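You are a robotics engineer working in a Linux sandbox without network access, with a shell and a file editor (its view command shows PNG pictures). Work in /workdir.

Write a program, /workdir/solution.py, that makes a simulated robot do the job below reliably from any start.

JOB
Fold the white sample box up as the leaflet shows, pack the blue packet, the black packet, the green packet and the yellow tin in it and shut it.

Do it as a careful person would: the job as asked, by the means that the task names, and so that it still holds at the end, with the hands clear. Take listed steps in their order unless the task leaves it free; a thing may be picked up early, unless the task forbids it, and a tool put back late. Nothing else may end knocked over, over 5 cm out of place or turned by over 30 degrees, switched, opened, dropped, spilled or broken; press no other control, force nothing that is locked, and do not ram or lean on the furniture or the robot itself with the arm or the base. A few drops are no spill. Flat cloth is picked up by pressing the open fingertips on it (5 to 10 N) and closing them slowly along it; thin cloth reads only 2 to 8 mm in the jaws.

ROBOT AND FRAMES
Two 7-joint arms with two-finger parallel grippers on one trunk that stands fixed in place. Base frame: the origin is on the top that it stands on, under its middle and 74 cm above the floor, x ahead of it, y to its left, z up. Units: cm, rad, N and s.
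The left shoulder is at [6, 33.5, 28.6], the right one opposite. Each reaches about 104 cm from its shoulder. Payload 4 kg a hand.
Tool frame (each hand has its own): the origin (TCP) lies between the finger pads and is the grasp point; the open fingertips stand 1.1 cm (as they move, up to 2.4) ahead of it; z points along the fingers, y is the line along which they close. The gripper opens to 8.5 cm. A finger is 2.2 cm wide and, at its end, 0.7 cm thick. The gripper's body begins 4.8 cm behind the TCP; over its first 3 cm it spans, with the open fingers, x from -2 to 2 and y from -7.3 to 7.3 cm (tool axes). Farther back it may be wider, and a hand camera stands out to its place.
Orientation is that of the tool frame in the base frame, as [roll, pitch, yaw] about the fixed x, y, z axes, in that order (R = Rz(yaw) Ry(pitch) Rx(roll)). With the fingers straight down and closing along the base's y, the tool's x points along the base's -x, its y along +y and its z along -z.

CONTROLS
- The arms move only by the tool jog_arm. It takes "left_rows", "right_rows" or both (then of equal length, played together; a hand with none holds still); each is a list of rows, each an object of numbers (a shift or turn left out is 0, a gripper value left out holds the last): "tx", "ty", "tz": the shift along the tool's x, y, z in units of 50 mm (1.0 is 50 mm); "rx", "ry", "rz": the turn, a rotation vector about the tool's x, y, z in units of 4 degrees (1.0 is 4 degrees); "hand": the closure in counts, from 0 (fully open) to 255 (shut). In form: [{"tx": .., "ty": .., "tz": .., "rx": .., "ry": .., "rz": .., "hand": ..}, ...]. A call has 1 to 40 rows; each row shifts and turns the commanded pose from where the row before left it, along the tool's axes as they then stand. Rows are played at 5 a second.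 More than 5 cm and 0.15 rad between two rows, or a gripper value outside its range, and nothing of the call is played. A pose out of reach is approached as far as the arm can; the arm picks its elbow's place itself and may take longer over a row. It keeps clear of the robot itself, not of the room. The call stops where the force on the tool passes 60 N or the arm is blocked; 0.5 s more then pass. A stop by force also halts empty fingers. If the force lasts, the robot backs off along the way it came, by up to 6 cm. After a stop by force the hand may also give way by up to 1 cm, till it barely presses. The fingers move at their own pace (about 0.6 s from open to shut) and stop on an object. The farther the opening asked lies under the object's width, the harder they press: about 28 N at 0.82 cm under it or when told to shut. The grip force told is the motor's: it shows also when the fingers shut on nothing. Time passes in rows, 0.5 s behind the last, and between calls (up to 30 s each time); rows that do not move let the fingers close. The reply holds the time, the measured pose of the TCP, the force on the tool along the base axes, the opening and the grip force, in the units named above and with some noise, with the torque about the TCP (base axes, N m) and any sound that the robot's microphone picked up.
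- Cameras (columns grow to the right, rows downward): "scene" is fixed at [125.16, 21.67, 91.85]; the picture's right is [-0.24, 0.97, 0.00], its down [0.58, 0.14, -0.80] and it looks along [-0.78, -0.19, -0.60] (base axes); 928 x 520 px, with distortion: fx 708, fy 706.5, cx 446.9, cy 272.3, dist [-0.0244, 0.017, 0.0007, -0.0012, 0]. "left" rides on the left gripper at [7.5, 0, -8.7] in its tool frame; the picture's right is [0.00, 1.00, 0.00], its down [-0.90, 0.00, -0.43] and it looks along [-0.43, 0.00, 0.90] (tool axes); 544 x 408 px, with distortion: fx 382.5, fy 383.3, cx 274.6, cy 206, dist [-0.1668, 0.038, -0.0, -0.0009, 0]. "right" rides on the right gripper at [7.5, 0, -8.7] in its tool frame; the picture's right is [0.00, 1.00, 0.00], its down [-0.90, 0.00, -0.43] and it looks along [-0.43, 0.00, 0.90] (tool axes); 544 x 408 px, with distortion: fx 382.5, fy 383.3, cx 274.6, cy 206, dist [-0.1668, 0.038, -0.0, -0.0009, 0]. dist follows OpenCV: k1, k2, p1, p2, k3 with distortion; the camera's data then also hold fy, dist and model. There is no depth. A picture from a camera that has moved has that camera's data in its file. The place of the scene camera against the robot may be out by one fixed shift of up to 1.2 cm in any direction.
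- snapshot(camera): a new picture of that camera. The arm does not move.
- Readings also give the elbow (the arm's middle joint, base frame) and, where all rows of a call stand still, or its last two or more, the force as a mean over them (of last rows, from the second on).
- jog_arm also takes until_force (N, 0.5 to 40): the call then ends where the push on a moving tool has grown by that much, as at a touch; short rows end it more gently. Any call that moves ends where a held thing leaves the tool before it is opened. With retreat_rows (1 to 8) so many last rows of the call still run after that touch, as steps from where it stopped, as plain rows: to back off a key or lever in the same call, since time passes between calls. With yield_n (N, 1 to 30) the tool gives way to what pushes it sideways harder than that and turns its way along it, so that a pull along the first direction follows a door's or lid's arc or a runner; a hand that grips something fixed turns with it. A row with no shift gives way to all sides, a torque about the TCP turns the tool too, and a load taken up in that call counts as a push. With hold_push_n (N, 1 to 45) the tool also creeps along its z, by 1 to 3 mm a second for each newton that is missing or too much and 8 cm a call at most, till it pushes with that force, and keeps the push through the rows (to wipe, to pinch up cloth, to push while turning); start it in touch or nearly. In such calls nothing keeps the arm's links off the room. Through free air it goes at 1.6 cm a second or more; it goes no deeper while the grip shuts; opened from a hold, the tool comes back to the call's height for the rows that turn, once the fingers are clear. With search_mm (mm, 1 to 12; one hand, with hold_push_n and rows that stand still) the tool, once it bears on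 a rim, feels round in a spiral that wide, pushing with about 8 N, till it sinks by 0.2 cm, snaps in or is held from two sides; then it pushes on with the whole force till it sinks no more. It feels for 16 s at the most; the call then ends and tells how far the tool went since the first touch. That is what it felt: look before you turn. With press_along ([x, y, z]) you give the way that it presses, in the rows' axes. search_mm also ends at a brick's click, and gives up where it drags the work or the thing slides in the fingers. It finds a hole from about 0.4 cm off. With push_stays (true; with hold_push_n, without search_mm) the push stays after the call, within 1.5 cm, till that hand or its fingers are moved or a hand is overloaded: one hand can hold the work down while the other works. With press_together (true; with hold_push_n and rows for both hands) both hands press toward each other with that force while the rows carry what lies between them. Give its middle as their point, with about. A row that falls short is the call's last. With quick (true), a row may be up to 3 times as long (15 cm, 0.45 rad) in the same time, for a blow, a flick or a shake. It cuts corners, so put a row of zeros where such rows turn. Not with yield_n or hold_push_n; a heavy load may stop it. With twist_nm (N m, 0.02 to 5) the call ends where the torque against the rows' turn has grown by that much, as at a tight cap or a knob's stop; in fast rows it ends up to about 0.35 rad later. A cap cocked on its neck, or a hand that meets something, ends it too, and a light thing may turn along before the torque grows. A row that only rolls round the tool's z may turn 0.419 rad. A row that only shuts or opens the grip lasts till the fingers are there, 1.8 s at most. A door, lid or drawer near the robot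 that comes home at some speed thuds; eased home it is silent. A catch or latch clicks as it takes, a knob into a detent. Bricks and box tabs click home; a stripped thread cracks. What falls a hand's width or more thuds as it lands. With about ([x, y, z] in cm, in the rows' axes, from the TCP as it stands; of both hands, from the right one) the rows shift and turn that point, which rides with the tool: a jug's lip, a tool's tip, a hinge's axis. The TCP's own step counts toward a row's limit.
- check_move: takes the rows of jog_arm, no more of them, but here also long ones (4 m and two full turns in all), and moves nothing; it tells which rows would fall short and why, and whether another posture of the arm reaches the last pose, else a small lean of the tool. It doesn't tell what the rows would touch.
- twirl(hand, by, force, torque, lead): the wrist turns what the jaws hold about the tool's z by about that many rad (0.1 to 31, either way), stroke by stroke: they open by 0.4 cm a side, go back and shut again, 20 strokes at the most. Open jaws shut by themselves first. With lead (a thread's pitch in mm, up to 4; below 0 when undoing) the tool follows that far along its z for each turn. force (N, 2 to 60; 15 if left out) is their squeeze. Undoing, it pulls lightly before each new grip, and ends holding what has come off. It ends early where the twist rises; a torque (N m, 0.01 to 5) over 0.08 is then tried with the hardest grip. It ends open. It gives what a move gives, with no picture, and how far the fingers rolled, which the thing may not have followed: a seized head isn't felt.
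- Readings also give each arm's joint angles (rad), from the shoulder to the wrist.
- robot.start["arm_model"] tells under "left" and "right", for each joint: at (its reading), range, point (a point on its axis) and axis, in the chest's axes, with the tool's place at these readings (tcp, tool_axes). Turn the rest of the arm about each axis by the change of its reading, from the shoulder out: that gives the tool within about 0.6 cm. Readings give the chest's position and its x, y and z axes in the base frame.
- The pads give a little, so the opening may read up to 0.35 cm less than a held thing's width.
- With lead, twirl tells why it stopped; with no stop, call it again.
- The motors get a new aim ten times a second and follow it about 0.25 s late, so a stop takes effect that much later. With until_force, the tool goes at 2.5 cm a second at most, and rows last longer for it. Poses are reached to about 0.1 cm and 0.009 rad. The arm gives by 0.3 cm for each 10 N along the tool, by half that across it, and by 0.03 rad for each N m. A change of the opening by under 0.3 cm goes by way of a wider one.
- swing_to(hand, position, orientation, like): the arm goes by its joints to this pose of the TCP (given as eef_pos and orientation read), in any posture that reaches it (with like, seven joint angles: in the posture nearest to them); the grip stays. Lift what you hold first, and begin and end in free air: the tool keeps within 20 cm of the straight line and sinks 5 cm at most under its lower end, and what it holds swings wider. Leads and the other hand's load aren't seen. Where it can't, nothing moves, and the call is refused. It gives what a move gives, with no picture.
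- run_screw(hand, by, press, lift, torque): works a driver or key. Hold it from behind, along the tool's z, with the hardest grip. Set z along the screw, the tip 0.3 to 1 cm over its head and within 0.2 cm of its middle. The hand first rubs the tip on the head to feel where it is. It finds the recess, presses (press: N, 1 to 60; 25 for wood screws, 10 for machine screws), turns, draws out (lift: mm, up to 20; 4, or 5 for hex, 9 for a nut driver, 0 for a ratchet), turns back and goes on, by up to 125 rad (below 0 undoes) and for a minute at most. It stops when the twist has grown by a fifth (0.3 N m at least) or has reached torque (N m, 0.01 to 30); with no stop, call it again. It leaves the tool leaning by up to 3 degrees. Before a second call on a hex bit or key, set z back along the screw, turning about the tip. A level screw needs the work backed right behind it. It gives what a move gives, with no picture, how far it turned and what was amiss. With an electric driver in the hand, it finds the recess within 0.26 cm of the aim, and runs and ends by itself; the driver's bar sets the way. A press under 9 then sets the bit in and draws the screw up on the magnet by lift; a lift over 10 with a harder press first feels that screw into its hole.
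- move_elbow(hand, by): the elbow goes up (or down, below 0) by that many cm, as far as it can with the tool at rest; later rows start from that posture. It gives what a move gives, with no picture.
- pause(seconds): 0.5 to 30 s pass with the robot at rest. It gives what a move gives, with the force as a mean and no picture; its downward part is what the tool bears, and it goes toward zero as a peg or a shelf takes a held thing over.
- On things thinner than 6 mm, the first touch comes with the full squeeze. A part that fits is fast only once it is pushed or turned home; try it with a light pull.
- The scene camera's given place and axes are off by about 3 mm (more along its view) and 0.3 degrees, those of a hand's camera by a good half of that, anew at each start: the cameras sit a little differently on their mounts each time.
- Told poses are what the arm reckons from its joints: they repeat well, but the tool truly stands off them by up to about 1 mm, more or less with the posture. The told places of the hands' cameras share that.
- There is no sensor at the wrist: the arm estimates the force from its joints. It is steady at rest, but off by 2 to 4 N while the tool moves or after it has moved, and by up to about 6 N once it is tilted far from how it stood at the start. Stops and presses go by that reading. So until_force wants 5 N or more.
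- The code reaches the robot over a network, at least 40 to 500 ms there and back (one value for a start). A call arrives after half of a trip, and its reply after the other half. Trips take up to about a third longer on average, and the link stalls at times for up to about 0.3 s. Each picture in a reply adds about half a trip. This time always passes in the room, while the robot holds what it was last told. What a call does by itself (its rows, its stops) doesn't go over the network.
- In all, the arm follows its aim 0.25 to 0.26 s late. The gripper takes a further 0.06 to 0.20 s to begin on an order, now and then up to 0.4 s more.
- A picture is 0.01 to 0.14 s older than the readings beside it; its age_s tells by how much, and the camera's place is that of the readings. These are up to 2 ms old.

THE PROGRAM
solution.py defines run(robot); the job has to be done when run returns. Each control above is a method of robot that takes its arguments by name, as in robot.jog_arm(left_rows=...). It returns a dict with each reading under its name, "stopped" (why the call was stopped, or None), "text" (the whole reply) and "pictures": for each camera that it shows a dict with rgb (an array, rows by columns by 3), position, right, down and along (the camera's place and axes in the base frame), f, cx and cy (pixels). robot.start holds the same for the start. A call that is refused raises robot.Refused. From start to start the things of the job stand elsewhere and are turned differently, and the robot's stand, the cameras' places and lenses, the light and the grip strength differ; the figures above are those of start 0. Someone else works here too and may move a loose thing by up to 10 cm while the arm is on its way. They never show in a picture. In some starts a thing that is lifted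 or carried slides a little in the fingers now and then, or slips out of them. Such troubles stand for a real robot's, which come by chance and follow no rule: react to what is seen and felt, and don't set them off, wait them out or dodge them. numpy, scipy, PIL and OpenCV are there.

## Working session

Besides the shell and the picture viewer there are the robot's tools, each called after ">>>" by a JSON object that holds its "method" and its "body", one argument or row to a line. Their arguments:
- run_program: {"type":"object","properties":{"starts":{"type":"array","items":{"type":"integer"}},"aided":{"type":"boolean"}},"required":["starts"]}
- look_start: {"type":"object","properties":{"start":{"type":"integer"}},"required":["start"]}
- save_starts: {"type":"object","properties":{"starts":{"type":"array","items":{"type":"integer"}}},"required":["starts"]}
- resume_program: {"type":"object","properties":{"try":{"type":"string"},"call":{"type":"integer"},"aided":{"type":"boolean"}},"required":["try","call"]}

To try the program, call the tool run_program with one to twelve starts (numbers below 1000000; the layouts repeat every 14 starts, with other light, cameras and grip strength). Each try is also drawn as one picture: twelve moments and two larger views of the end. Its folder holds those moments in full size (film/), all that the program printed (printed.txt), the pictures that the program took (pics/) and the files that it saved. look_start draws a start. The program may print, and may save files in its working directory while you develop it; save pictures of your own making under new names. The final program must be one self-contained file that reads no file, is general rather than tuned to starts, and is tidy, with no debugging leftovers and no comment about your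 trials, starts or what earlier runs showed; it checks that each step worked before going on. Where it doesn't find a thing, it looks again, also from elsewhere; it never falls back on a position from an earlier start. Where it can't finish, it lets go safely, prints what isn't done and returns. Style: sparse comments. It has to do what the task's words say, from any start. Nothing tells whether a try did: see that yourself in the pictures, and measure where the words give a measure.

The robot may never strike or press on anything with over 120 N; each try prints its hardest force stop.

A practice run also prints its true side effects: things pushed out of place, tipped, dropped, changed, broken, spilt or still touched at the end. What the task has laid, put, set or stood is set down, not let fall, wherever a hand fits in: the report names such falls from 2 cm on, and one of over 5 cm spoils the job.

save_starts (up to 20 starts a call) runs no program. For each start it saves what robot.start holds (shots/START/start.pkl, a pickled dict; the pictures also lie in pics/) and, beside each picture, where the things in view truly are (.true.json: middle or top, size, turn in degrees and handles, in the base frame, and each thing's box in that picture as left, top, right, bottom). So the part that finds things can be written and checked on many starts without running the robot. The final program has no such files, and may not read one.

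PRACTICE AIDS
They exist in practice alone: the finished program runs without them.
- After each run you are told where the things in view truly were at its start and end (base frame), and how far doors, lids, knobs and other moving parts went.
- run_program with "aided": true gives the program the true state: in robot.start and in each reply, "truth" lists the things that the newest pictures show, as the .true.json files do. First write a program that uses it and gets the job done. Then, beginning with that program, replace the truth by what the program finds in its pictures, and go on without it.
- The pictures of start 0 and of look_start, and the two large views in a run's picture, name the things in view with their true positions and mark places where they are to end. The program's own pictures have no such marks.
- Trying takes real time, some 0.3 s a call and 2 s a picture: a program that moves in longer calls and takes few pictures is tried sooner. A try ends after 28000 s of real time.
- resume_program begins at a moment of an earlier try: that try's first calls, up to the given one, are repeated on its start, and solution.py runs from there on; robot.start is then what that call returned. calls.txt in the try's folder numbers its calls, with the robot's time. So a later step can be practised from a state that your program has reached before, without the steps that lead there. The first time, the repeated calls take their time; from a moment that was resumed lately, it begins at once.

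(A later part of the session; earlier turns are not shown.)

```bash
cd /workdir/src && cat g_job.py dbg.py; tail -1 ../solution.py
```

```text
# ---------------------------------------------------------------- the job

SURVEY = ((30, 22, -150), (42, 14, -90), (27, 15, -10), (56, 36, 0), (36, 46, 80), (46, 10, 30))
MOST_SETBACKS = 3
HOLDING = 28
RESTS = ((40, 40), (32, 22), (30, 56), (55, 45), (14, 63))


class Act:
    """Plays a step's stretches at the box's place."""

    def __init__(self, rig, choice, place, angles):
        self.rig, self.worker, self.other, self.angles = rig, choice.hand, choice.helper, angles
        self.place, self.held_at = place, place

    def work(self, poses, step=1.):
        self.rig.go(self.worker, placed(self.place, poses), step)

    def help(self, poses, step=1.):
        self.rig.go(OTHER[self.worker], placed(self.held_at, poses), step)

    def hold(self):
        self.rig.press(OTHER[self.worker], placed(self.held_at, self.other['press'])[1], HOLDING)

    def settle_on(self, pose, out):
        """Corrects the box's place by where the pressing fingers really meet its edge."""
        for _ in range(4):
            miss = (to_local(self.place, self.rig.pose(self.worker)[0]) - pose[0]) @ out
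            if abs(miss) < .08:
                break
            self.place = self.place + to_base((0, 0, self.place[2]), miss * out)
            need(displaced(self.place, self.held_at) < 1.6, 'the blank gives way')
            self.work([pose], .4)

    def bears(self, pose, direction):
        """Share of the intended push that meets resistance."""
        direction = to_base((0, 0, self.place[2]), direction)
        intended = self.rig.give(self.worker) @ placed(self.place, [pose])[0][3]
        return self.rig.lag(self.worker) @ direction / (intended @ direction)


class Job:
    def __init__(self, robot):
        self.rig, self.groups = Rig(robot), all_steps()
        self.place, self.angles, self.things, self.packed = None, {}, {}, {}
        self.whites, self.views, self.planner, self.rechecked, self.last = {}, [], None, None, None

    @property
    def box(self):
        return self.place, self.angles

    @property
    def height(self):
        return max(box_points(self.angles)[:, 2].max() + 4, 9)

    # ---- looking

    def shoot(self, camera):
        view = View(camera, self.rig.picture(camera), {h: self.rig.body(h) for h in HANDS}, self.rig.room)
        if camera in self.whites:
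            view.balance(*self.whites[camera])
        return view

    def tour(self, height):
        views = []
        for k in range(len(SURVEY)):
            goals = {}
            for hand, (x, y, azimuth) in zip(HANDS, (SURVEY[k], SURVEY[k - 2])):
                camera_side = np.r_[polar(azimuth * SIDE[hand]), 0]
                goals[hand] = np.array([x, y * SIDE[hand], height]), facing(-Z, camera_side), OPEN
            self.rig.travel(goals, height)
            views += [self.shoot(camera) for camera in HANDS + ('scene',) * (k in (1, 4))]
        return views

    def survey(self):
        views = []
        for height in (40, 36, 44):
            views += self.tour(height)
            for camera in HANDS + ('scene',):
                self.whites[camera] = guess_white([v for v in views if v.camera == camera])
            for view in views:
                view.balance(*self.whites[view.camera])
            self.place = find_box(views, {})
            roomy = Room(views, self.place, {}).roomy
            found = {name: find_thing(views, name, self.box, roomy) for name in THINGS}
            self.things = {name: place for name, (place, quality) in found.items() if quality > .3}
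            seen = box_match(views, *self.box)[0] > .75
            if seen and len(self.things) == len(THINGS):
                break
        need(seen, 'the flat box was not found')
        need(len(self.things) == len(THINGS), 'not found: ' + ', '.join(set(THINGS) - set(self.things)))
        self.rig.room = Room(views, self.place, self.things)
        self.planner = Planner(self.rig.room)
        self.look_at_box((0, 6), count=2)
        self.map_room(views + self.views)

    def map_room(self, views):
        """Looks straight down past the nearest tall things, to learn how much of the space before them is free."""
        wanted = (norm(GROUND[..., :2] - self.place[:2]) < 36) & (from_columns(GROUND) > 5) & (GROUND[..., 0] > 2)
        for left in range(3, -1, -1):
            room = self.rig.room = self.planner.room = Room(views, self.place, self.things)
            tall = GROUND[wanted & room.solid[..., 11]]
            if not left or not len(tall):
                break
            spot = tall[(norm(tall[:, :2] - self.place[:2]) - tall[:, 0] / 2).argmin()]
            wanted &= norm(GROUND - spot) > 12
            try:
                views.append(self.look(spot, spot + 10 * np.array([X, Y, -X, -Y]), height=52, tilts=(21, 14)))
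            except Trouble as trouble:
                print('Setback:', trouble)

    def bring(self, goals, poses=(), sight=None, height=0):
        """Moves hands to their goals; an idle one waits clear of the coming poses and of a line of sight."""
        if len(goals) == 1:
            (hand, goal), = goals.items()
            idle = OTHER[hand]
            busy = np.array([balls(hand, *pose[:2], OPEN)[0] for pose in (goal, *poses)])

            def clearance(pose):
                own = balls(idle, *pose[:2], OPEN)[0]
                seen = 99 if sight is None else (norm(own[:, None] - sight) - RADII[:, None]).min() - 3
                return min(apart(own, busy).min(), seen, 8) - norm(pose[0] - now[0]) / 100
            now = self.rig.pose(idle)
            rests = [(np.array([x, y * SIDE[idle], 38.]), facing(-Z, np.array([x - 6, (y - 33.5) * SIDE[idle], 0])))
                     for x, y in RESTS]
            rest = max(rests + [now] * int(now[0][2] > 28), key=clearance)
            goals = goals if rest is now else {**goals, idle: rest}
        self.rig.travel(goals, max(height, self.height))

    def look(self, focus, around, earlier=(), height=40, tilts=(18, 4, -10), toward=None):
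        """A picture from above, from another side than the earlier ones."""
        def liking(hand, pose):
            p, R = self.rig.pose(hand)
            alike = max((view.axes[0] @ pose[1][:, 1] for view in earlier), default=0)
            effort = norm(pose[0] - p) / 40 + abs(posture(hand, *pose[:2])[6] - self.rig.joints(hand)[6]) / 2
            return (toward(pose[1][:, 0]) if toward else 0) - effort - 2.5 * max(alike, -.3)
        hand, pose = self.planner.viewpoint(focus, height, tilts, liking)
        self.bring({hand: pose}, sight=np.concatenate([around + (pose[0] - around) * u for u in (.1, .35, .6, .85)]))
        return self.shoot(hand)

    def look_at_box(self, focus=(0, 0), loose=(), shapes=(), count=1, **manner):
        """Measures the box's place and the hinges named in loose, and tells its shape from the other ones given."""
        def fit(place):
            fits = [fit_box(views, place, angles) for angles in (self.angles, *shapes)]
            best = max(fits, key=lambda fit: fit[2] + 4 * (fit is fits[0]))
            place, angles, _ = fit_box(views, *best[:2], loose, .4) if loose else best
            return box_match(views, place, angles)[0], place, angles

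        views = []
        for _ in range(count + 2):
            views.append(self.look(to_base(self.place, (*focus, 0)), to_base(self.place, box_points(self.angles, 8)),
                                   views, toward=lambda side: abs(side[:2] @ polar(self.place[2])), **manner))
            if len(views) < count:
                continue
            best = fit(self.place)
            if best[0] < .85:
                near = norm(GROUND[..., :2] - self.place[:2]) < 16
                moved = fit(find_box(views, best[2], near, self.place[2] + np.arange(-60, 61, 5)))
                best = moved if moved[0] > best[0] + .05 else best
            if best[0] >= .85:
                break
        need(best[0] > .75, 'the box does not look as it should')
        self.place, self.angles, self.views = *best[1:], views
        for name, at in self.things.items():
            if in_view(views, name, at) and fit_thing(views, name, at, self.box)[1] < .3:
                self.find(name)

    def find(self, name):
        """Looks for a thing near its last place, then all over the table."""
        last, views = self.things[name] * [1, 1, 0], []
        ring = last + 10 * np.array([X, Y, -X, -Y])
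        for attempt in range(4):
            views += [self.look(last, ring, views)] if attempt < 2 else self.tour(40)
            place, quality = find_thing(views, name, self.box, self.rig.room.roomy & (
                norm(GROUND - last) < (22 if attempt < 2 else 200)))
            if quality > (.5 if attempt == 0 else .3):
                self.things[name] = place
                return
        raise Trouble(f'the {name} is not to be found')

    def box_stayed(self, hand):
        """Refines the box's place from a hovering hand, unless the box seems to have been moved."""
        near, before = [self.shoot(hand)], self.place
        share = box_match(near, *self.box)[0]
        other = fit_box(near, *self.box, step=1.5)[0]
        if share > .7 and (displaced(before, other) < 1 or box_match(near, other, self.angles)[0] < share + .08):
            self.place = fit_box(self.views + near, *self.box, step=.2)[0]
        elif self.rechecked is None or displaced(before, self.rechecked) > .6:
            self.look_at_box((0, 6))
            self.rechecked = before
            return False
        return True

    # ---- moving things

    def others(self, name):
        packed = {other: np.r_[to_base(self.place, at * [1, 1, 0])[:2], at[2] + self.place[2]]
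                  for other, at in self.packed.items()}
        return {other: at for other, at in {**self.things, **packed}.items() if other != name}

    def obstacles(self, name):
        box = to_base(self.place, box_points(self.angles, 1))
        tops = [edge_points(np.array_split(solid(other, at), 2)[1], .7)
                for other, at in self.others(name).items()]
        return cKDTree(np.concatenate([box[box[:, 2] > 1]] + tops))

    def carry(self, name, hand, grasp, target, level=0.):
        """Picks a thing up and sets it down at target. False if it was not where it had been seen."""
        rig, source = self.rig, self.things[name]

        def at(place, z, gap=None):
            return placed(place, [(grasp.p + z * Z, grasp.R, gap)])[0]
        self.bring({hand: at(source, 7, grasp.opening)}, [at(source, 0), at((source + target) / 2, 7), at(target, 0)])
        seen, quality = fit_thing([self.shoot(hand)], name, source, self.box)
        seen[2] = source[2] + wrap(2 * (seen[2] - source[2])) / 2
        if quality < .3 or norm(seen[:2] - source[:2]) > 1.5 or abs(seen[2] - source[2]) > 15:
            self.find(name)
            return False
        self.planner.doubts[name, hand, grasp.R.tobytes()] += 1
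        on_card = CARD * on_grid([to_base(self.place, mid) for mid, _ in panels(self.angles).values()])
        rig.go(hand, [at(seen, 7)], 2)
        rig.lower(hand, at(seen, from_grid(on_card, seen[None])[0]))
        held = rig.grip(hand, grasp.width - 1)
        need(held > grasp.width - .7, f'the {name} is not between the fingers')
        rig.carrying, self.things[name] = hand, seen
        try:
            rig.travel({hand: at(target, 7.2)}, 10, straight=True)
            need(rig.gap(hand) > held - .4, f'the {name} slipped out')
            rig.play({hand: [at(target, level)]}, .5, until_force=8)
            need(rig.pose(hand)[0][2] < at(target, level)[0][2] + 2.2, f'the {name} does not go down')
        finally:
            self.things[name] = np.r_[rig.pose(hand)[0][:2], target[2]]
        rig.grip(hand, grasp.width + .8)
        rig.carrying, self.things[name] = None, target
        rig.rise(hand, self.height + 1)
        self.planner.doubts[name, hand, grasp.R.tobytes()] -= 1
        return True

    def spots(self, name, zones):
        """Free places for a thing on the table, and their merits. zones: points to keep off, most urgent first."""
        room, radius = self.rig.room, norm(footprint(name)).max()
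        points = GROUND[::2, ::2].reshape(-1, 3)
        points = points[(from_grid(room.inland, points) > 3.5) & (room.free(points) > radius + 2)
                        & (from_columns(points) > radius + 3)]
        spare = np.min([from_thing(*other, points) - radius for other in self.others(name).items()], 0).clip(max=5)
        away = np.array([cKDTree(zone[:, :2]).query(points[:, :2])[0] - radius for zone in zones])
        merits = (4 * np.cumprod(away > 1.5, 0).mean(0) + 3 * (away.min(0) > 1.5) + np.clip(away.min(0), 0, 9) / 4
                  + spare / 3 + np.minimum(from_grid(room.inland, points), 7) / 3
                  + np.minimum(room.free(points), 10) / 4 - np.maximum(12 - points[:, 0], 0) / 3
                  - norm(points[:, :2] - self.things[name][:2]) / 40)
        good = (spare > 1) & (away[:2].min(0) > 1.2)
        yaws = np.arange(0, 360, 30)
        return (points[good, None] + yaws[:, None] * Z).reshape(-1, 3), merits[good].repeat(len(yaws))

    def park(self, name, zones):
        zones = [to_base(self.place, box_points(self.angles, 2))] + zones
        move = self.planner.transfer(name, self.things[name], *self.spots(name, zones), self.obstacles(name), 9)
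        need(move, f'the {name} cannot be put aside')
        self.carry(name, *move)

    def slots(self, name):
        """Places for a thing in the box, and their merits."""
        local = np.array([(*SLOTS[name], yaw) for yaw in (90, 270)] + list(itertools.product(
            np.arange(-6, 6.1), np.arange(-5, 5.1), range(0, 360, 90))))
        outline = edge_points(np.array_split(solid(name, np.zeros(3)), 2)[0], 1)
        inside = (abs(spread(outline, local)[..., :2] - (0, .3)) < (7.8, 6.7)).all((1, 2))
        places = np.c_[to_base(self.place, local * [1, 1, 0])[:, :2], local[:, 2] + self.place[2]]
        for other, at in self.others(name).items():
            inside &= from_thing(other, at, spread(outline, places)).min(1) > .4
        merits = -1.5 * norm(local[:, :2] - SLOTS[name]) - 3 * (local[:, 2] % 180 == 0) * ('tin' not in name)
        return places[inside], merits[inside]

    def pack(self, name):
        slots, merits = self.slots(name)
        obstacles = self.obstacles(name)
        need(len(slots), f'there is no room for the {name}')
        move = self.planner.transfer(name, self.things[name], slots, merits, obstacles, 2.6)
        if not move:
            return self.hand_over(name, slots[np.argsort(-merits)[:8]], obstacles)
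        if not self.carry(name, *move, CARD):
            return False
        self.look_at_box()
        place, quality = fit_thing(self.views, name, self.things[name], self.box)
        self.things[name] = place
        need((abs(to_local(self.place, solid(name, place))[:, :2]) < (8.8, 8)).all(), f'the {name} is not in the box')
        self.packed[name] = np.r_[to_local(self.place, place * [1, 1, 0])[:2], self.things.pop(name)[2] - self.place[2]]
        return True

    def hand_over(self, name, slots, obstacles):
        """Sets a thing down where a hand that reaches into the box can take it."""
        box = to_base(self.place, box_points(self.angles, 2))
        spots, merits = self.spots(name, [box])
        onward = np.full(len(spots), -np.inf)
        for grasp, hand in itertools.product([g for g in grasps(name) if g.drawback < .6], HANDS):
            if self.planner.can_hold(hand, grasp, grasp.width + .8, slots, obstacles).max() > 0:
                onward = np.maximum(onward, self.planner.can_hold(hand, grasp, grasp.opening, spots, obstacles))
        move = self.planner.transfer(name, self.things[name], spots, merits + 2 * onward, obstacles, 9)
        need(move, f'no hand can bring the {name} to the box')
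        self.carry(name, *move)

    def in_the_way(self, points, places):
        hits = touching(self.things, points, places)
        return [name for name, hit in zip(self.things, hits.any(0)) if hit]

    def relocate(self):
        """Slides the box some way toward a better place, or first puts aside what lies in its path."""
        path, held, options = self.planner.relocation(self.groups, *self.box, self.things)
        points = box_points(self.angles, 2)
        blocked = touching(self.things, points, path).any(1)
        free = np.argmax(blocked[1:]) if blocked[1:].any() else len(path) - 1
        runs = np.minimum(np.cumprod(held, 0).sum(0) - 1, min(free, 10) if is_flat(self.angles) else free)
        if free < min(3, len(path) - 1):
            name = self.in_the_way(points, path[free + 1][None])[0]
            return self.park(name, list(spread(points, path[free + 1:])))
        best = np.argmax([run - 2 * way.drawback - 9 * (run < 1) - self.planner.doubts[hand, way.foot]
                          for run, (way, hand) in zip(runs, options)])
        (way, hand), path = options[best], path[:runs[best] + 1]
        self.slide(hand, way, path)

    def slide(self, hand, way, path):
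        rig = self.rig
        self.bring({hand: placed(self.place, [way.hover])[0]}, [placed(at, way['take'])[0] for at in path[::2]])
        if not self.box_stayed(hand):
            return
        rig.go(hand, placed(self.place, [way.hover]), 2)
        rig.lower(hand, placed(self.place, way['take'])[0])
        rig.go(hand, placed(self.place, way['hold'] * 3), .5)
        path = np.r_[[self.place], ndimage.uniform_filter1d(path, 3, 0)[1:-1], path[-1:]]
        try:
            rig.go(hand, [placed(at, way['hold'])[0] for at in path], 1, .06)
        finally:
            p, R = rig.pose(hand)
            self.place = min(path, key=lambda at: norm(to_base(at, way['hold'][0][0]) - p)
                             + 10 * norm(turn_between(to_base(at, p, way['hold'][0][1])[1], R)))
        rig.go(hand, placed(self.place, way['take'] * 3 + [way.hover]), 2)
        self.look_at_box((0, 6))

    # ---- folding

    def fold(self, choice):
        step, ways = choice.step, {OTHER[choice.hand]: choice.helper, choice.hand: choice.work}
        ways = {hand: way for hand, way in ways.items() if way}
        zone = np.concatenate([step.sweep(self.angles)] + [way.low() for way in ways.values()])
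        for name in self.in_the_way(zone, self.place[None]):
            return self.park(name, [to_base(self.place, zone)])
        self.bring({hand: placed(self.place, [way.hover])[0] for hand, way in ways.items()},
                   placed(self.place, choice.work.keys))
        if not self.box_stayed(choice.hand):
            return False
        self.planner.doubts[choice] += 1
        self.last = step
        for hand, way in ways.items():
            self.rig.go(hand, placed(self.place, [way.hover]), 2)
            self.rig.lower(hand, placed(self.place, way.poses[:1])[0])
        step.perform(Act(self.rig, choice, *self.box), choice.work)
        for hand in reversed(ways):
            self.rig.rise(hand, self.height)
        before, self.angles = self.angles, {**self.angles, **step.goal}
        self.look_at_box(step.focus, [step.name], [{**before, **shape} for shape in [{}] + step.halfway], **step.manner)
        need(all(self.angles.get(name, 0) >= min(step.least, angle - 5) for name, angle in step.goal.items() if step.least),
             f'the fold stands at only {self.angles[step.name]} degrees')
        self.angles = {**before, **step.goal}
        return True

    def let_go(self):
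        rig = self.rig
        for hand in HANDS:
            rig.aim[hand] = rig.pose(hand)
            if rig.pose(hand)[0][2] > 25:
                continue
            if rig.carrying == hand and rig.reading[hand + '_gripper_force'] > 8:
                rig.play({hand: [raised((*rig.aim[hand], None), 2.6 - rig.aim[hand][0][2])]}, .5, until_force=8)
            rig.play({hand: [(*rig.aim[hand], min(rig.gap(hand) + 1.2, OPEN))] * 3})
        rig.carrying = None
        rig.disentangle(self.height + 3)

    def advance(self):
        steps = self.groups[0]
        choice = self.planner.choose(steps, *self.box)
        if not choice:
            return self.relocate()
        if self.pack(choice.step.name) if isinstance(choice.step, Pack) else self.fold(choice):
            steps.remove(choice.step)
            self.groups = [group for group in self.groups if group]
            return True

    def take_stock(self):
        """After a setback: how far has the last fold come?"""
        step = self.last
        if not step or step not in self.groups[0]:
            return self.look_at_box((0, 4), count=2)
        flat = {name: 0 for name in step.goal}
        self.look_at_box(step.focus, [step.name], [{**self.angles, **shape} for shape in (flat, step.goal, *step.halfway)], 2)

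    def withdraw(self):
        self.let_go()
        self.rig.travel({hand: ready(hand) for hand in HANDS}, self.height)

    def run(self):
        self.survey()
        setbacks, idle, upset = 0, 0, False
        while self.groups:
            need(idle < 20, 'the work makes no headway')
            try:
                if upset:
                    self.withdraw()
                    self.take_stock()
                setbacks, idle, upset = (0, 0, False) if self.advance() else (setbacks, idle + 1, False)
            except Trouble as trouble:
                print('Setback:', trouble)
                setbacks, upset = setbacks + 1, True
                need(setbacks < MOST_SETBACKS, trouble)


def run(robot):
    job = Job(robot)
    try:
        job.run()
        print('The box is folded, packed and shut.')
    except Trouble as trouble:
        print(f'Stopped, as {trouble}. Not done:', ', '.join(str(step.name) for group in job.groups for step in group))
    try:
        job.withdraw()
    except Trouble as trouble:
        print('The hands could not draw back all the way:', trouble)


# ======== development only
import pickle, time, os, traceback, builtins
np.set_printoptions(precision=2, suppress=True, linewidth=170)
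TRUTH, NCALL, JOB, T0 = {}, [0], [None], time.time()
def log(*a):
    with open('log.txt', 'a') as f: builtins.print(*a, file=f)
def print(*a): log('##', ' '.join(map(str, a))[:110])
SHORT = {('side',-1):'left side',('side',1):'right side','front':'front wall','top':'wall top','inner':'inner wall','back':'back wall','lid':'lid','flap':'flap'}
def nm(k): return k if isinstance(k, str) else k[0][0] + ''.join('-+'[x > 0] for x in k[1:])
_call = Rig.call
def call(self, control, **kw):
    NCALL[0] += 1
    r = _call(self, control, **kw)
    if r.get('truth') and r.get('pictures'):
        self.fresh = {t['name'].replace('white sample box ', ''): t for t in r['truth']}; TRUTH.update(self.fresh)
    extra = [l for l in r['text'].split('\n') if l and not l.startswith(('left_', 'right_', 'clock', 'chest', 'left joints allow', 'right joints allow', 'taken', 'stops so far'))]
    if extra and control != 'move_elbow' and 'left the tool' not in extra[0]: log('     >>', NCALL[0], control, ' | '.join(extra).split('; the commanded')[0][:150])
    return r
Rig.call = call
def true_place():
    t = TRUTH.get('inside')
    if t: return np.r_[(np.array(t['top']) - to_base((0, 0, t['yaw']), (0, .17, 0)))[:2], t['yaw']]
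def state(job):
    s = 'at %s' % np.round(np.r_[job.place[:2], wrap(job.place[2])], 1); tp = true_place()
    if tp is not None: s += ' err %s %.1f' % (to_local(tp, job.place * [1, 1, 0])[:2], wrap(job.place[2] - tp[2]))
    return s
def true_angles(skip=()):
    return ' '.join('%s=%.0f' % (''.join(w[0] for w in k.split()) + ('ng' if 'wing' in k else ''), v['now']) for k, v in sorted(TRUTH.items()) if 'now' in v and abs(v['now']) > 1 and not any(w in k for w in skip))
def wrapm(cls, name, before=None, after=None):
    f = getattr(cls, name)
    def g(self, *a, **k):
        if before: before(self, *a, **k)
        r = f(self, *a, **k)
        if after: after(self, r, *a, **k)
        return r
    setattr(cls, name, g)
def stamp(j): return '[%d %.0fs %.0fr]' % (NCALL[0], j.rig.reading['clock'], time.time() - T0)
KEEP = []
_init = View.__init__
def vinit(self, camera, picture, bodies, room=None):
    self.raw = (camera, picture, bodies); _init(self, camera, picture, bodies, room)
View.__init__ = vinit
def looked(j, r, focus=None, loose=(), *a, **k):
    if loose or box_match(j.views, *j.box)[0] < .9: log('   look', state(j), 'm%.2f' % box_match(j.views, *j.box)[0], 'n%d' % len(j.views), *['%s=%d' % (nm(n), j.angles.get(n, 0)) for n in loose], '|', true_angles(('ear', 'side') if 'front' in j.angles or 'inner' in j.angles else ()) if loose else '')
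    pickle.dump(([v.raw for v in j.views], j.place, j.angles, loose, dict(TRUTH), j.whites), open('look%03d.pkl' % NCALL[0], 'wb'))
def save(j):
    pickle.dump(dict(room=j.rig.room.__dict__, place=j.place, angles=j.angles, things=j.things, packed=j.packed, whites=j.whites, views=[v.raw for v in j.views], todo=[s.name for g in j.groups for s in g]), open('state%03d.pkl' % NCALL[0], 'wb'))
def therr(j, n): return '' if n not in TRUTH or n not in j.things else 'err %s' % (j.things[n][:2] - TRUTH[n]['centre'][:2])
wrapm(Job, 'look_at_box', None, looked)
wrapm(Job, 'advance', save)
wrapm(Job, 'survey', None, lambda j, r: log(stamp(j), 'survey', state(j), *['%s %s' % (n[:3], np.round(p).astype(int)) for n, p in j.things.items()]))
wrapm(Job, 'fold', lambda j, c: log(stamp(j), 'FOLD', nm(c.step.name), c.hand, c.step.works.index(c.work), c.work.helpers.index(c.helper)))
wrapm(Job, 'slide', lambda j, h, w, p: log(stamp(j), 'SLIDE', h, np.round(w.poses[0][0]), w.drawback, 'to', np.round(np.r_[p[-1][:2], wrap(p[-1][2])], 1), len(p)))
wrapm(Job, 'carry', lambda j, n, h, g, t, l=0: log(stamp(j), 'PACK' if l else 'PARK', n, h, 'db%.1f' % g.drawback, np.round(j.things[n]), '->', np.round(t), therr(j, n)))
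wrapm(Job, 'find', None, lambda j, r, n: log('   found', n, np.round(j.things[n]), therr(j, n)))
wrapm(Job, 'box_stayed', None, lambda j, r, h: log('   hover', r, state(j)) if not r else None)
wrapm(Act, 'bears', None, lambda a, r, p, d: log('   settle %.2f bears %.2f' % (displaced(a.held_at, a.place), r)))
wrapm(Rig, 'press', None, lambda g, r, h, t, f: log('   press', h, 'F', np.round(g.reading[h + '_force']), 'miss', g.pose(h)[0] - t[0]) if abs(g.reading[h + '_force'][2] - f) > 6 else 0)
SHOTS = []
def verbose(act, hand):
    if not VERBOSE or JOB[0].last.name not in VERBOSE[0]: return
    g = act.rig; p = to_local(act.place, g.pose(hand)[0]); B = spin(Z, np.radians(act.place[2]))
    s = '%s p %s lag %s F %s gap %.2f' % (hand[0], p, g.lag(hand) @ B, np.round(g.reading[hand + '_force'] @ B), g.gap(hand))
    line = traceback.extract_stack()[-4].line
    pic = g.picture('scene'); v = View('scene', pic, {}); u = v.project(to_base(act.place, (0, -8 if JOB[0].last.name == 'front' else 8, 5))).astype(int)
    im = cv2.getRectSubPix(np.asarray(pic['rgb']), (300, 225), (float(u[0]), float(u[1])))
    tag = line[line.find('['):].replace("'", '').split(',')[0] if '[' in line else line[4:14]
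    SHOTS.append(cv2.putText(im.copy(), tag, (3, 14), 0, .5, (255, 0, 0), 1))
    cv2.imwrite('shots%d.png' % ((len(SHOTS) - 1) // 16), np.vstack([np.hstack((SHOTS[(len(SHOTS) - 1) // 16 * 16:] + [0 * im] * 16)[i:i + 4]) for i in range(0, 16, 4)])[..., ::-1])
    tp = true_place()
    log('     ', NCALL[0], tag, s, '|', true_angles(VERBOSE[1]), '|', to_local(act.place, tp * [1, 1, 0])[:2], '%.0f' % wrap(tp[2] - act.place[2]))
wrapm(Act, 'work', None, lambda a, r, *k: verbose(a, a.worker))
wrapm(Act, 'help', None, lambda a, r, *k: verbose(a, OTHER[a.worker]))
_survey = Job.survey
def survey(self):
    JOB[0] = self
    if RESUME:
        d = pickle.load(open(RESUME, 'rb')); room = Room.__new__(Room); room.__dict__.update(d['room'])
        self.rig.room, self.planner = room, Planner(room)
        self.place, self.angles, self.things, self.packed, self.whites = (d[k] for k in ('place', 'angles', 'things', 'packed', 'whites'))
        self.views = [View(*raw, room) for raw in d['views']]
        for v in self.views: v.balance(*self.whites[v.camera])
        self.groups = [g for g in ([s for s in g if s.name in d['todo']] for g in self.groups) if g]
        NCALL[0] = int(RESUME[-7:-4])
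        if VERBOSE and len(VERBOSE) > 3: stay = Job.box_stayed; Job.box_stayed = lambda j, h: (stay(j, h), setattr(j, 'place', j.place + to_base((0, 0, j.place[2]), VERBOSE[3])))[0]
    else: _survey(self)
Job.survey = survey
_adv = Job.advance
def adv(self):
    if STOP and STOP not in [s.name for g in self.groups for s in g] or VERBOSE and self.planner.doubts.total() >= VERBOSE[2]: save(self); self.groups = []; return True
    return _adv(self)
Job.advance = adv
_rinit = Rig.__init__
def rinit(self, robot):
    if 'left_eef_pos' not in robot.start: robot.start.update(robot.pause(seconds=.5)); NCALL[0] += 1
    _rinit(self, robot)
Rig.__init__ = rinit
_run = run
def run(robot):
    try: _run(robot)
    except Exception: log(traceback.format_exc()); raise
    log('END', '%.0fr' % (time.time() - T0), true_angles())
RESUME, STOP, VERBOSE = None, None, (('front','lid'),('back ear','wing'),99)
```

>>> {"method": "run_program", "body": {
  "starts": [7,10,4],
  "aided": true
}}

```text
start 7: the program ran to its end; ended at 1178 s after 496 calls; force stops 0; side effects: none; picture: runs/040_start7/film.png
truly, at the start (base frame, cm): white sample box middle [52.2, 13.5, 0.2], turned 177.0 degrees; blue packet middle [45.0, 42.5, 1.0], turned 176.0 degrees; white sample box inside top [52.2, 13.3, 0.3], turned 177.0 degrees; black packet middle [42.9, 56.3, 0.9], turned 22.0 degrees; green packet middle [53.5, 51.1, 1.0], turned 156.0 degrees; yellow tin middle [61.8, 44.5, 0.9], turned -1.0 degrees; white sample box right back ear middle [40.5, 3.9, 0.2], turned to 0.0 degrees (shut 90.0, open 0.0); leaflet middle [16.5, -5.2, 13.3], turned 90.0 degrees; white sample box right lid wing middle [41.1, -6.2, 0.2], turned to 0.0 degrees (shut 90.0, open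 0.0); white sample box right side middle [41.0, 14.0, 0.2], turned to -0.0 degrees (shut 90.0, open 0.0); white sample box back wall middle [51.7, 3.3, 0.2], turned to -0.0 degrees (shut 90.0, open 0.0); white sample box lid middle [51.2, -6.4, 0.2], turned to -0.0 degrees (shut 90.0, open 0.0); white sample box inner wall middle [53.0, 29.4, 0.2], turned to -0.0 degrees (shut 90.0, open 0.0); white sample box right front ear middle [41.5, 24.3, 0.2], turned to -0.0 degrees (shut 90.0, open 0.0); white sample box wall top middle [52.9, 26.6, 0.2], turned to -0.0 degrees (shut 90.0, open 0.0); white sample box lid flap middle [50.8, -15.6, 0.2], turned to 0.0 degrees (shut 90.0, open 0.0)
truly, at the end (base frame, cm): white sample box middle [53.3, -4.9, 0.2], turned 166.0 degrees; blue packet middle [57.0, -2.9, 1.3], turned 76.0 degrees; white sample box inside top [53.3, -5.0, 0.3], turned 166.0 degrees; black packet middle [49.5, -6.9, 1.2], turned -105.0 degrees; green packet middle [51.2, -0.7, 1.3], turned -104.0 degrees; yellow tin middle [54.9, -9.4, 1.2], turned -106.0 degrees; white sample box lid flap middle [46.7, -30.6, 6.2], turned to 73.0 degrees (shut 90.0, open 0.0); black nozzle holder middle [37.0, -43.0, 2.6], turned -90.0 degrees; red suction cup middle [43.0, -34.0, 0.9], turned -90.0 degrees; green seal ring middle [49.0, -43.0, 1.5], turned -90.0 degrees; white sample box right lid wing middle [40.7, -21.7, 4.1], turned to 94.8 degrees (shut 90.0, open 0.0); seal rest middle [49.0, -43.0, 0.8], turned 90.0 degrees; white sample box lid middle [48.4, -23.9, 2.1], turned to 15.4 degrees (shut 90.0, open 0.0); white sample box left lid wing middle [56.2, -25.7, 4.1], turned to 95.6 degrees (shut 90.0, open 0.0); grey end plate middle [41.0, -64.0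, 1.8], turned 90.0 degrees
truly, parts that move: white sample box right back ear turns from 90 (shut) to 0 (open) degrees: 0 at the start, -27.9 to 153.4 on the way, 67.4 at the end; white sample box right lid wing turns from 90 (shut) to 0 (open) degrees: 0 at the start, 0 to 169.2 on the way, 94.8 at the end; white sample box right side turns from 90 (shut) to 0 (open) degrees: -0 at the start, -0 to 146.8 on the way, 88.7 at the end; white sample box back wall turns from 90 (shut) to 0 (open) degrees: -0 at the start, -0.5 to 2.1 on the way, 0.4 at the end; white sample box lid turns from 90 (shut) to 0 (open) degrees: -0 at the start, -0 to 15.7 on the way, 15.4 at the end; white sample box inner wall turns from 90 (shut) to 0 (open) degrees: -0 at the start, -0 to 121.3 on the way, 99.9 at the end; white sample box right front ear turns from 90 (shut) to 0 (open) degrees: -0 at the start, -27.9 to 154.6 on the way, 89.6 at the end; white sample box wall top turns from 90 (shut) to 0 (open) degrees: -0 at the start, -0 to 84.6 on the way, 79.2 at the end

start 10: the program ran to its end; ended at 1292 s after 545 calls; force stops 0; side effects: none; picture: runs/040_start10/film.png
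truly, at the start (base frame, cm): white sample box middle [12.2, -15.3, 0.2], turned 145.0 degrees; blue packet middle [39.7, 2.4, 1.0], turned 106.0 degrees; white sample box inside top [12.1, -15.4, 0.3], turned 145.0 degrees; black packet middle [4.0, 10.5, 0.9], turned -104.0 degrees; green packet middle [32.0, 9.2, 1.0], turned 93.0 degrees; yellow tin middle [26.0, 16.2, 0.9], turned 25.0 degrees; white sample box left front ear middle [27.2, -13.4, 0.2], turned to -0.0 degrees (shut 90.0, open 0.0); white sample box left side middle [21.3, -21.8, 0.2], turned to 0.0 degrees (shut 90.0, open 0.0); white sample box inner wall middle [21.4, -2.2, 0.2], turned to -0.0 degrees (shut 90.0, open 0.0); white sample box wall top middle [19.7, -4.6, 0.2], turned to -0.0 degrees (shut 90.0, open 0.0); white sample box left back ear middle [15.4, -30.1, 0.2], turned to 0.0 degrees (shut 90.0, open 0.0); white sample box front wall middle [18.1, -6.9, 0.2], turned to -0.0 degrees (shut 90.0, open 0.0)
truly, at the end (base frame, cm): white sample box middle [41.9, 4.4, 0.2], turned 176.0 degrees; blue packet middle [45.2, 6.3, 1.3], turned 86.0 degrees; white sample box inside top [41.8, 4.3, 0.3], turned 176.0 degrees; black packet middle [38.2, 1.3, 1.2], turned 87.0 degrees; green packet middle [38.8, 7.9, 1.3], turned 86.0 degrees; yellow tin middle [44.1, -0.2, 1.2], turned -69.0 degrees; white sample box lid flap middle [39.8, -21.9, 6.8], turned to 71.7 degrees (shut 90.0, open 0.0); white sample box left lid wing middle [48.3, -15.5, 4.5], turned to 96.8 degrees (shut 90.0, open 0.0); white sample box right lid wing middle [32.3, -14.2, 4.5], turned to 93.9 degrees (shut 90.0, open 0.0); white sample box lid middle [40.3, -15.1, 2.5], turned to 14.4 degrees (shut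 90.0, open 0.0); white sample box wall top middle [42.4, 11.8, 5.3], turned to 78.2 degrees (shut 90.0, open 0.0)
truly, parts that move: white sample box left front ear turns from 90 (shut) to 0 (open) degrees: -0 at the start, -25.8 to 154.9 on the way, 89.6 at the end; white sample box left side turns from 90 (shut) to 0 (open) degrees: 0 at the start, 0 to 145.6 on the way, 89.5 at the end; white sample box inner wall turns from 90 (shut) to 0 (open) degrees: -0 at the start, -0 to 122.1 on the way, 100.8 at the end; white sample box wall top turns from 90 (shut) to 0 (open) degrees: -0 at the start, -0 to 82.6 on the way, 78.2 at the end; white sample box left back ear turns from 90 (shut) to 0 (open) degrees: 0 at the start, -25.8 to 154.6 on the way, 67.9 at the end; white sample box front wall turns from 90 (shut) to 0 (open) degrees: -0 at the start, -0.2 to 90.9 on the way, 89.6 at the end; white sample box right side turns from 90 (shut) to 0 (open) degrees: -0 at the start, -0 to 147.2 on the way, 88.8 at the end; white sample box back wall turns from 90 (shut) to 0 (open) degrees: -0 at the start, -0.8 to 3.3 on the way, 2.9 at the end

start 4: the program ran to its end; ended at 1632 s after 623 calls; force stops 0; side effects: none; picture: runs/040_start4/film.png
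truly, at the start (base frame, cm): white sample box middle [23.4, -28.4, 0.2], turned 43.0 degrees; blue packet middle [43.9, -49.1, 1.0], turned -65.0 degrees; white sample box inside top [23.3, -28.2, 0.3], turned 43.0 degrees; black packet middle [36.5, -51.3, 0.9], turned -43.0 degrees; green packet middle [45.0, -19.1, 1.0], turned 74.0 degrees; yellow tin middle [25.6, -57.4, 0.9], turned 0.0 degrees; leaflet middle [27.0, 8.3, 13.3], turned -55.0 degrees; white sample box right front ear middle [38.6, -28.1, 0.2], turned to -0.0 degrees (shut 90.0, open 0.0); white sample box inner wall middle [34.4, -40.0, 0.2], turned to -0.0 degrees (shut 90.0, open 0.0); white sample box wall top middle [32.4, -37.9, 0.2], turned to -0.0 degrees (shut 90.0, open 0.0); white sample box front wall middle [30.4, -35.8, 0.2], turned to -0.0 degrees (shut 90.0, open 0.0); white sample box right side middle [31.6, -20.7, 0.2], turned to -0.0 degrees (shut 90.0, open 0.0); white sample box right back ear middle [24.5, -13.3, 0.2], turned to 0.0 degrees (shut 90.0, open 0.0); white sample box right lid wing middle [16.9, -6.7, 0.2], turned to 0.0 degrees (shut 90.0, open 0.0); white sample box left side middle [15.3, -36.1, 0.2], turned to 0.0 degrees (shut 90.0, open 0.0); white sample box back wall middle [16.4, -20.9, 0.2], turned to -0.0 degrees (shut 90.0, open 0.0)
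truly, at the end (base frame, cm): white sample box middle [43.7, -26.2, 0.2], turned 154.0 degrees; blue packet middle [47.7, -25.3, 1.3], turned 64.0 degrees; white sample box inside top [43.6, -26.3, 0.3], turned 154.0 degrees; black packet middle [38.7, -28.0, 1.2], turned 65.0 degrees; green packet middle [42.1, -21.8, 1.3], turned 64.0 degrees; yellow tin middle [44.2, -31.1, 1.2], turned -144.0 degrees; white sample box lid flap middle [32.0, -49.8, 7.0], turned to 72.1 degrees (shut 90.0, open 0.0); white sample box left lid wing middle [42.3, -47.0, 4.6], turned to 94.8 degrees (shut 90.0, open 0.0); white sample box right lid wing middle [27.9, -39.9, 4.6], turned to 93.6 degrees (shut 90.0, open 0.0); white sample box lid middle [35.0, -43.7, 2.7], turned to 14.2 degrees (shut 90.0, open 0.0); white sample box left back ear middle [45.5, -35.5, 2.7], turned to 86.3 degrees (shut 90.0, open 0.0); white sample box right back ear middle [34.5, -31.0, 2.8], turned to 69.0 degrees (shut 90.0, open 0.0); white sample box back wall middle [39.1, -35.3, 0.3], turned to 3.7 degrees (shut 90.0, open 0.0); white sample box left side middle [51.4, -30.0, 2.7], turned to 90.0 degrees (shut 90.0, open 0.0); white sample box wall top middle [46.9, -19.6, 5.3], turned to 83.3 degrees (shut 90.0, open 0.0); white sample box right side middle [35.9, -22.3, 2.7], turned to 88.9 degrees (shut 90.0, open 0.0)
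truly, parts that move: white sample box right front ear turns from 90 (shut) to 0 (open) degrees: -0 at the start, -27.9 to 157.1 on the way, 89.6 at the end; white sample box inner wall turns from 90 (shut) to 0 (open) degrees: -0 at the start, -0 to 108.9 on the way, 95.8 at the end; white sample box wall top turns from 90 (shut) to 0 (open) degrees: -0 at the start, -0.9 to 87.7 on the way, 83.3 at the end; white sample box front wall turns from 90 (shut) to 0 (open) degrees: -0 at the start, -0.3 to 90.6 on the way, 89.5 at the end; white sample box right side turns from 90 (shut) to 0 (open) degrees: -0 at the start, -0 to 146.3 on the way, 88.9 at the end; white sample box right back ear turns from 90 (shut) to 0 (open) degrees: 0 at the start, -27.9 to 156 on the way, 69 at the end; white sample box right lid wing turns from 90 (shut) to 0 (open) degrees: 0 at the start, 0 to 166.1 on the way, 93.6 at the end; white sample box left side turns from 90 (shut) to 0 (open) degrees: 0 at the start, 0 to 147 on the way, 90 at the end
```

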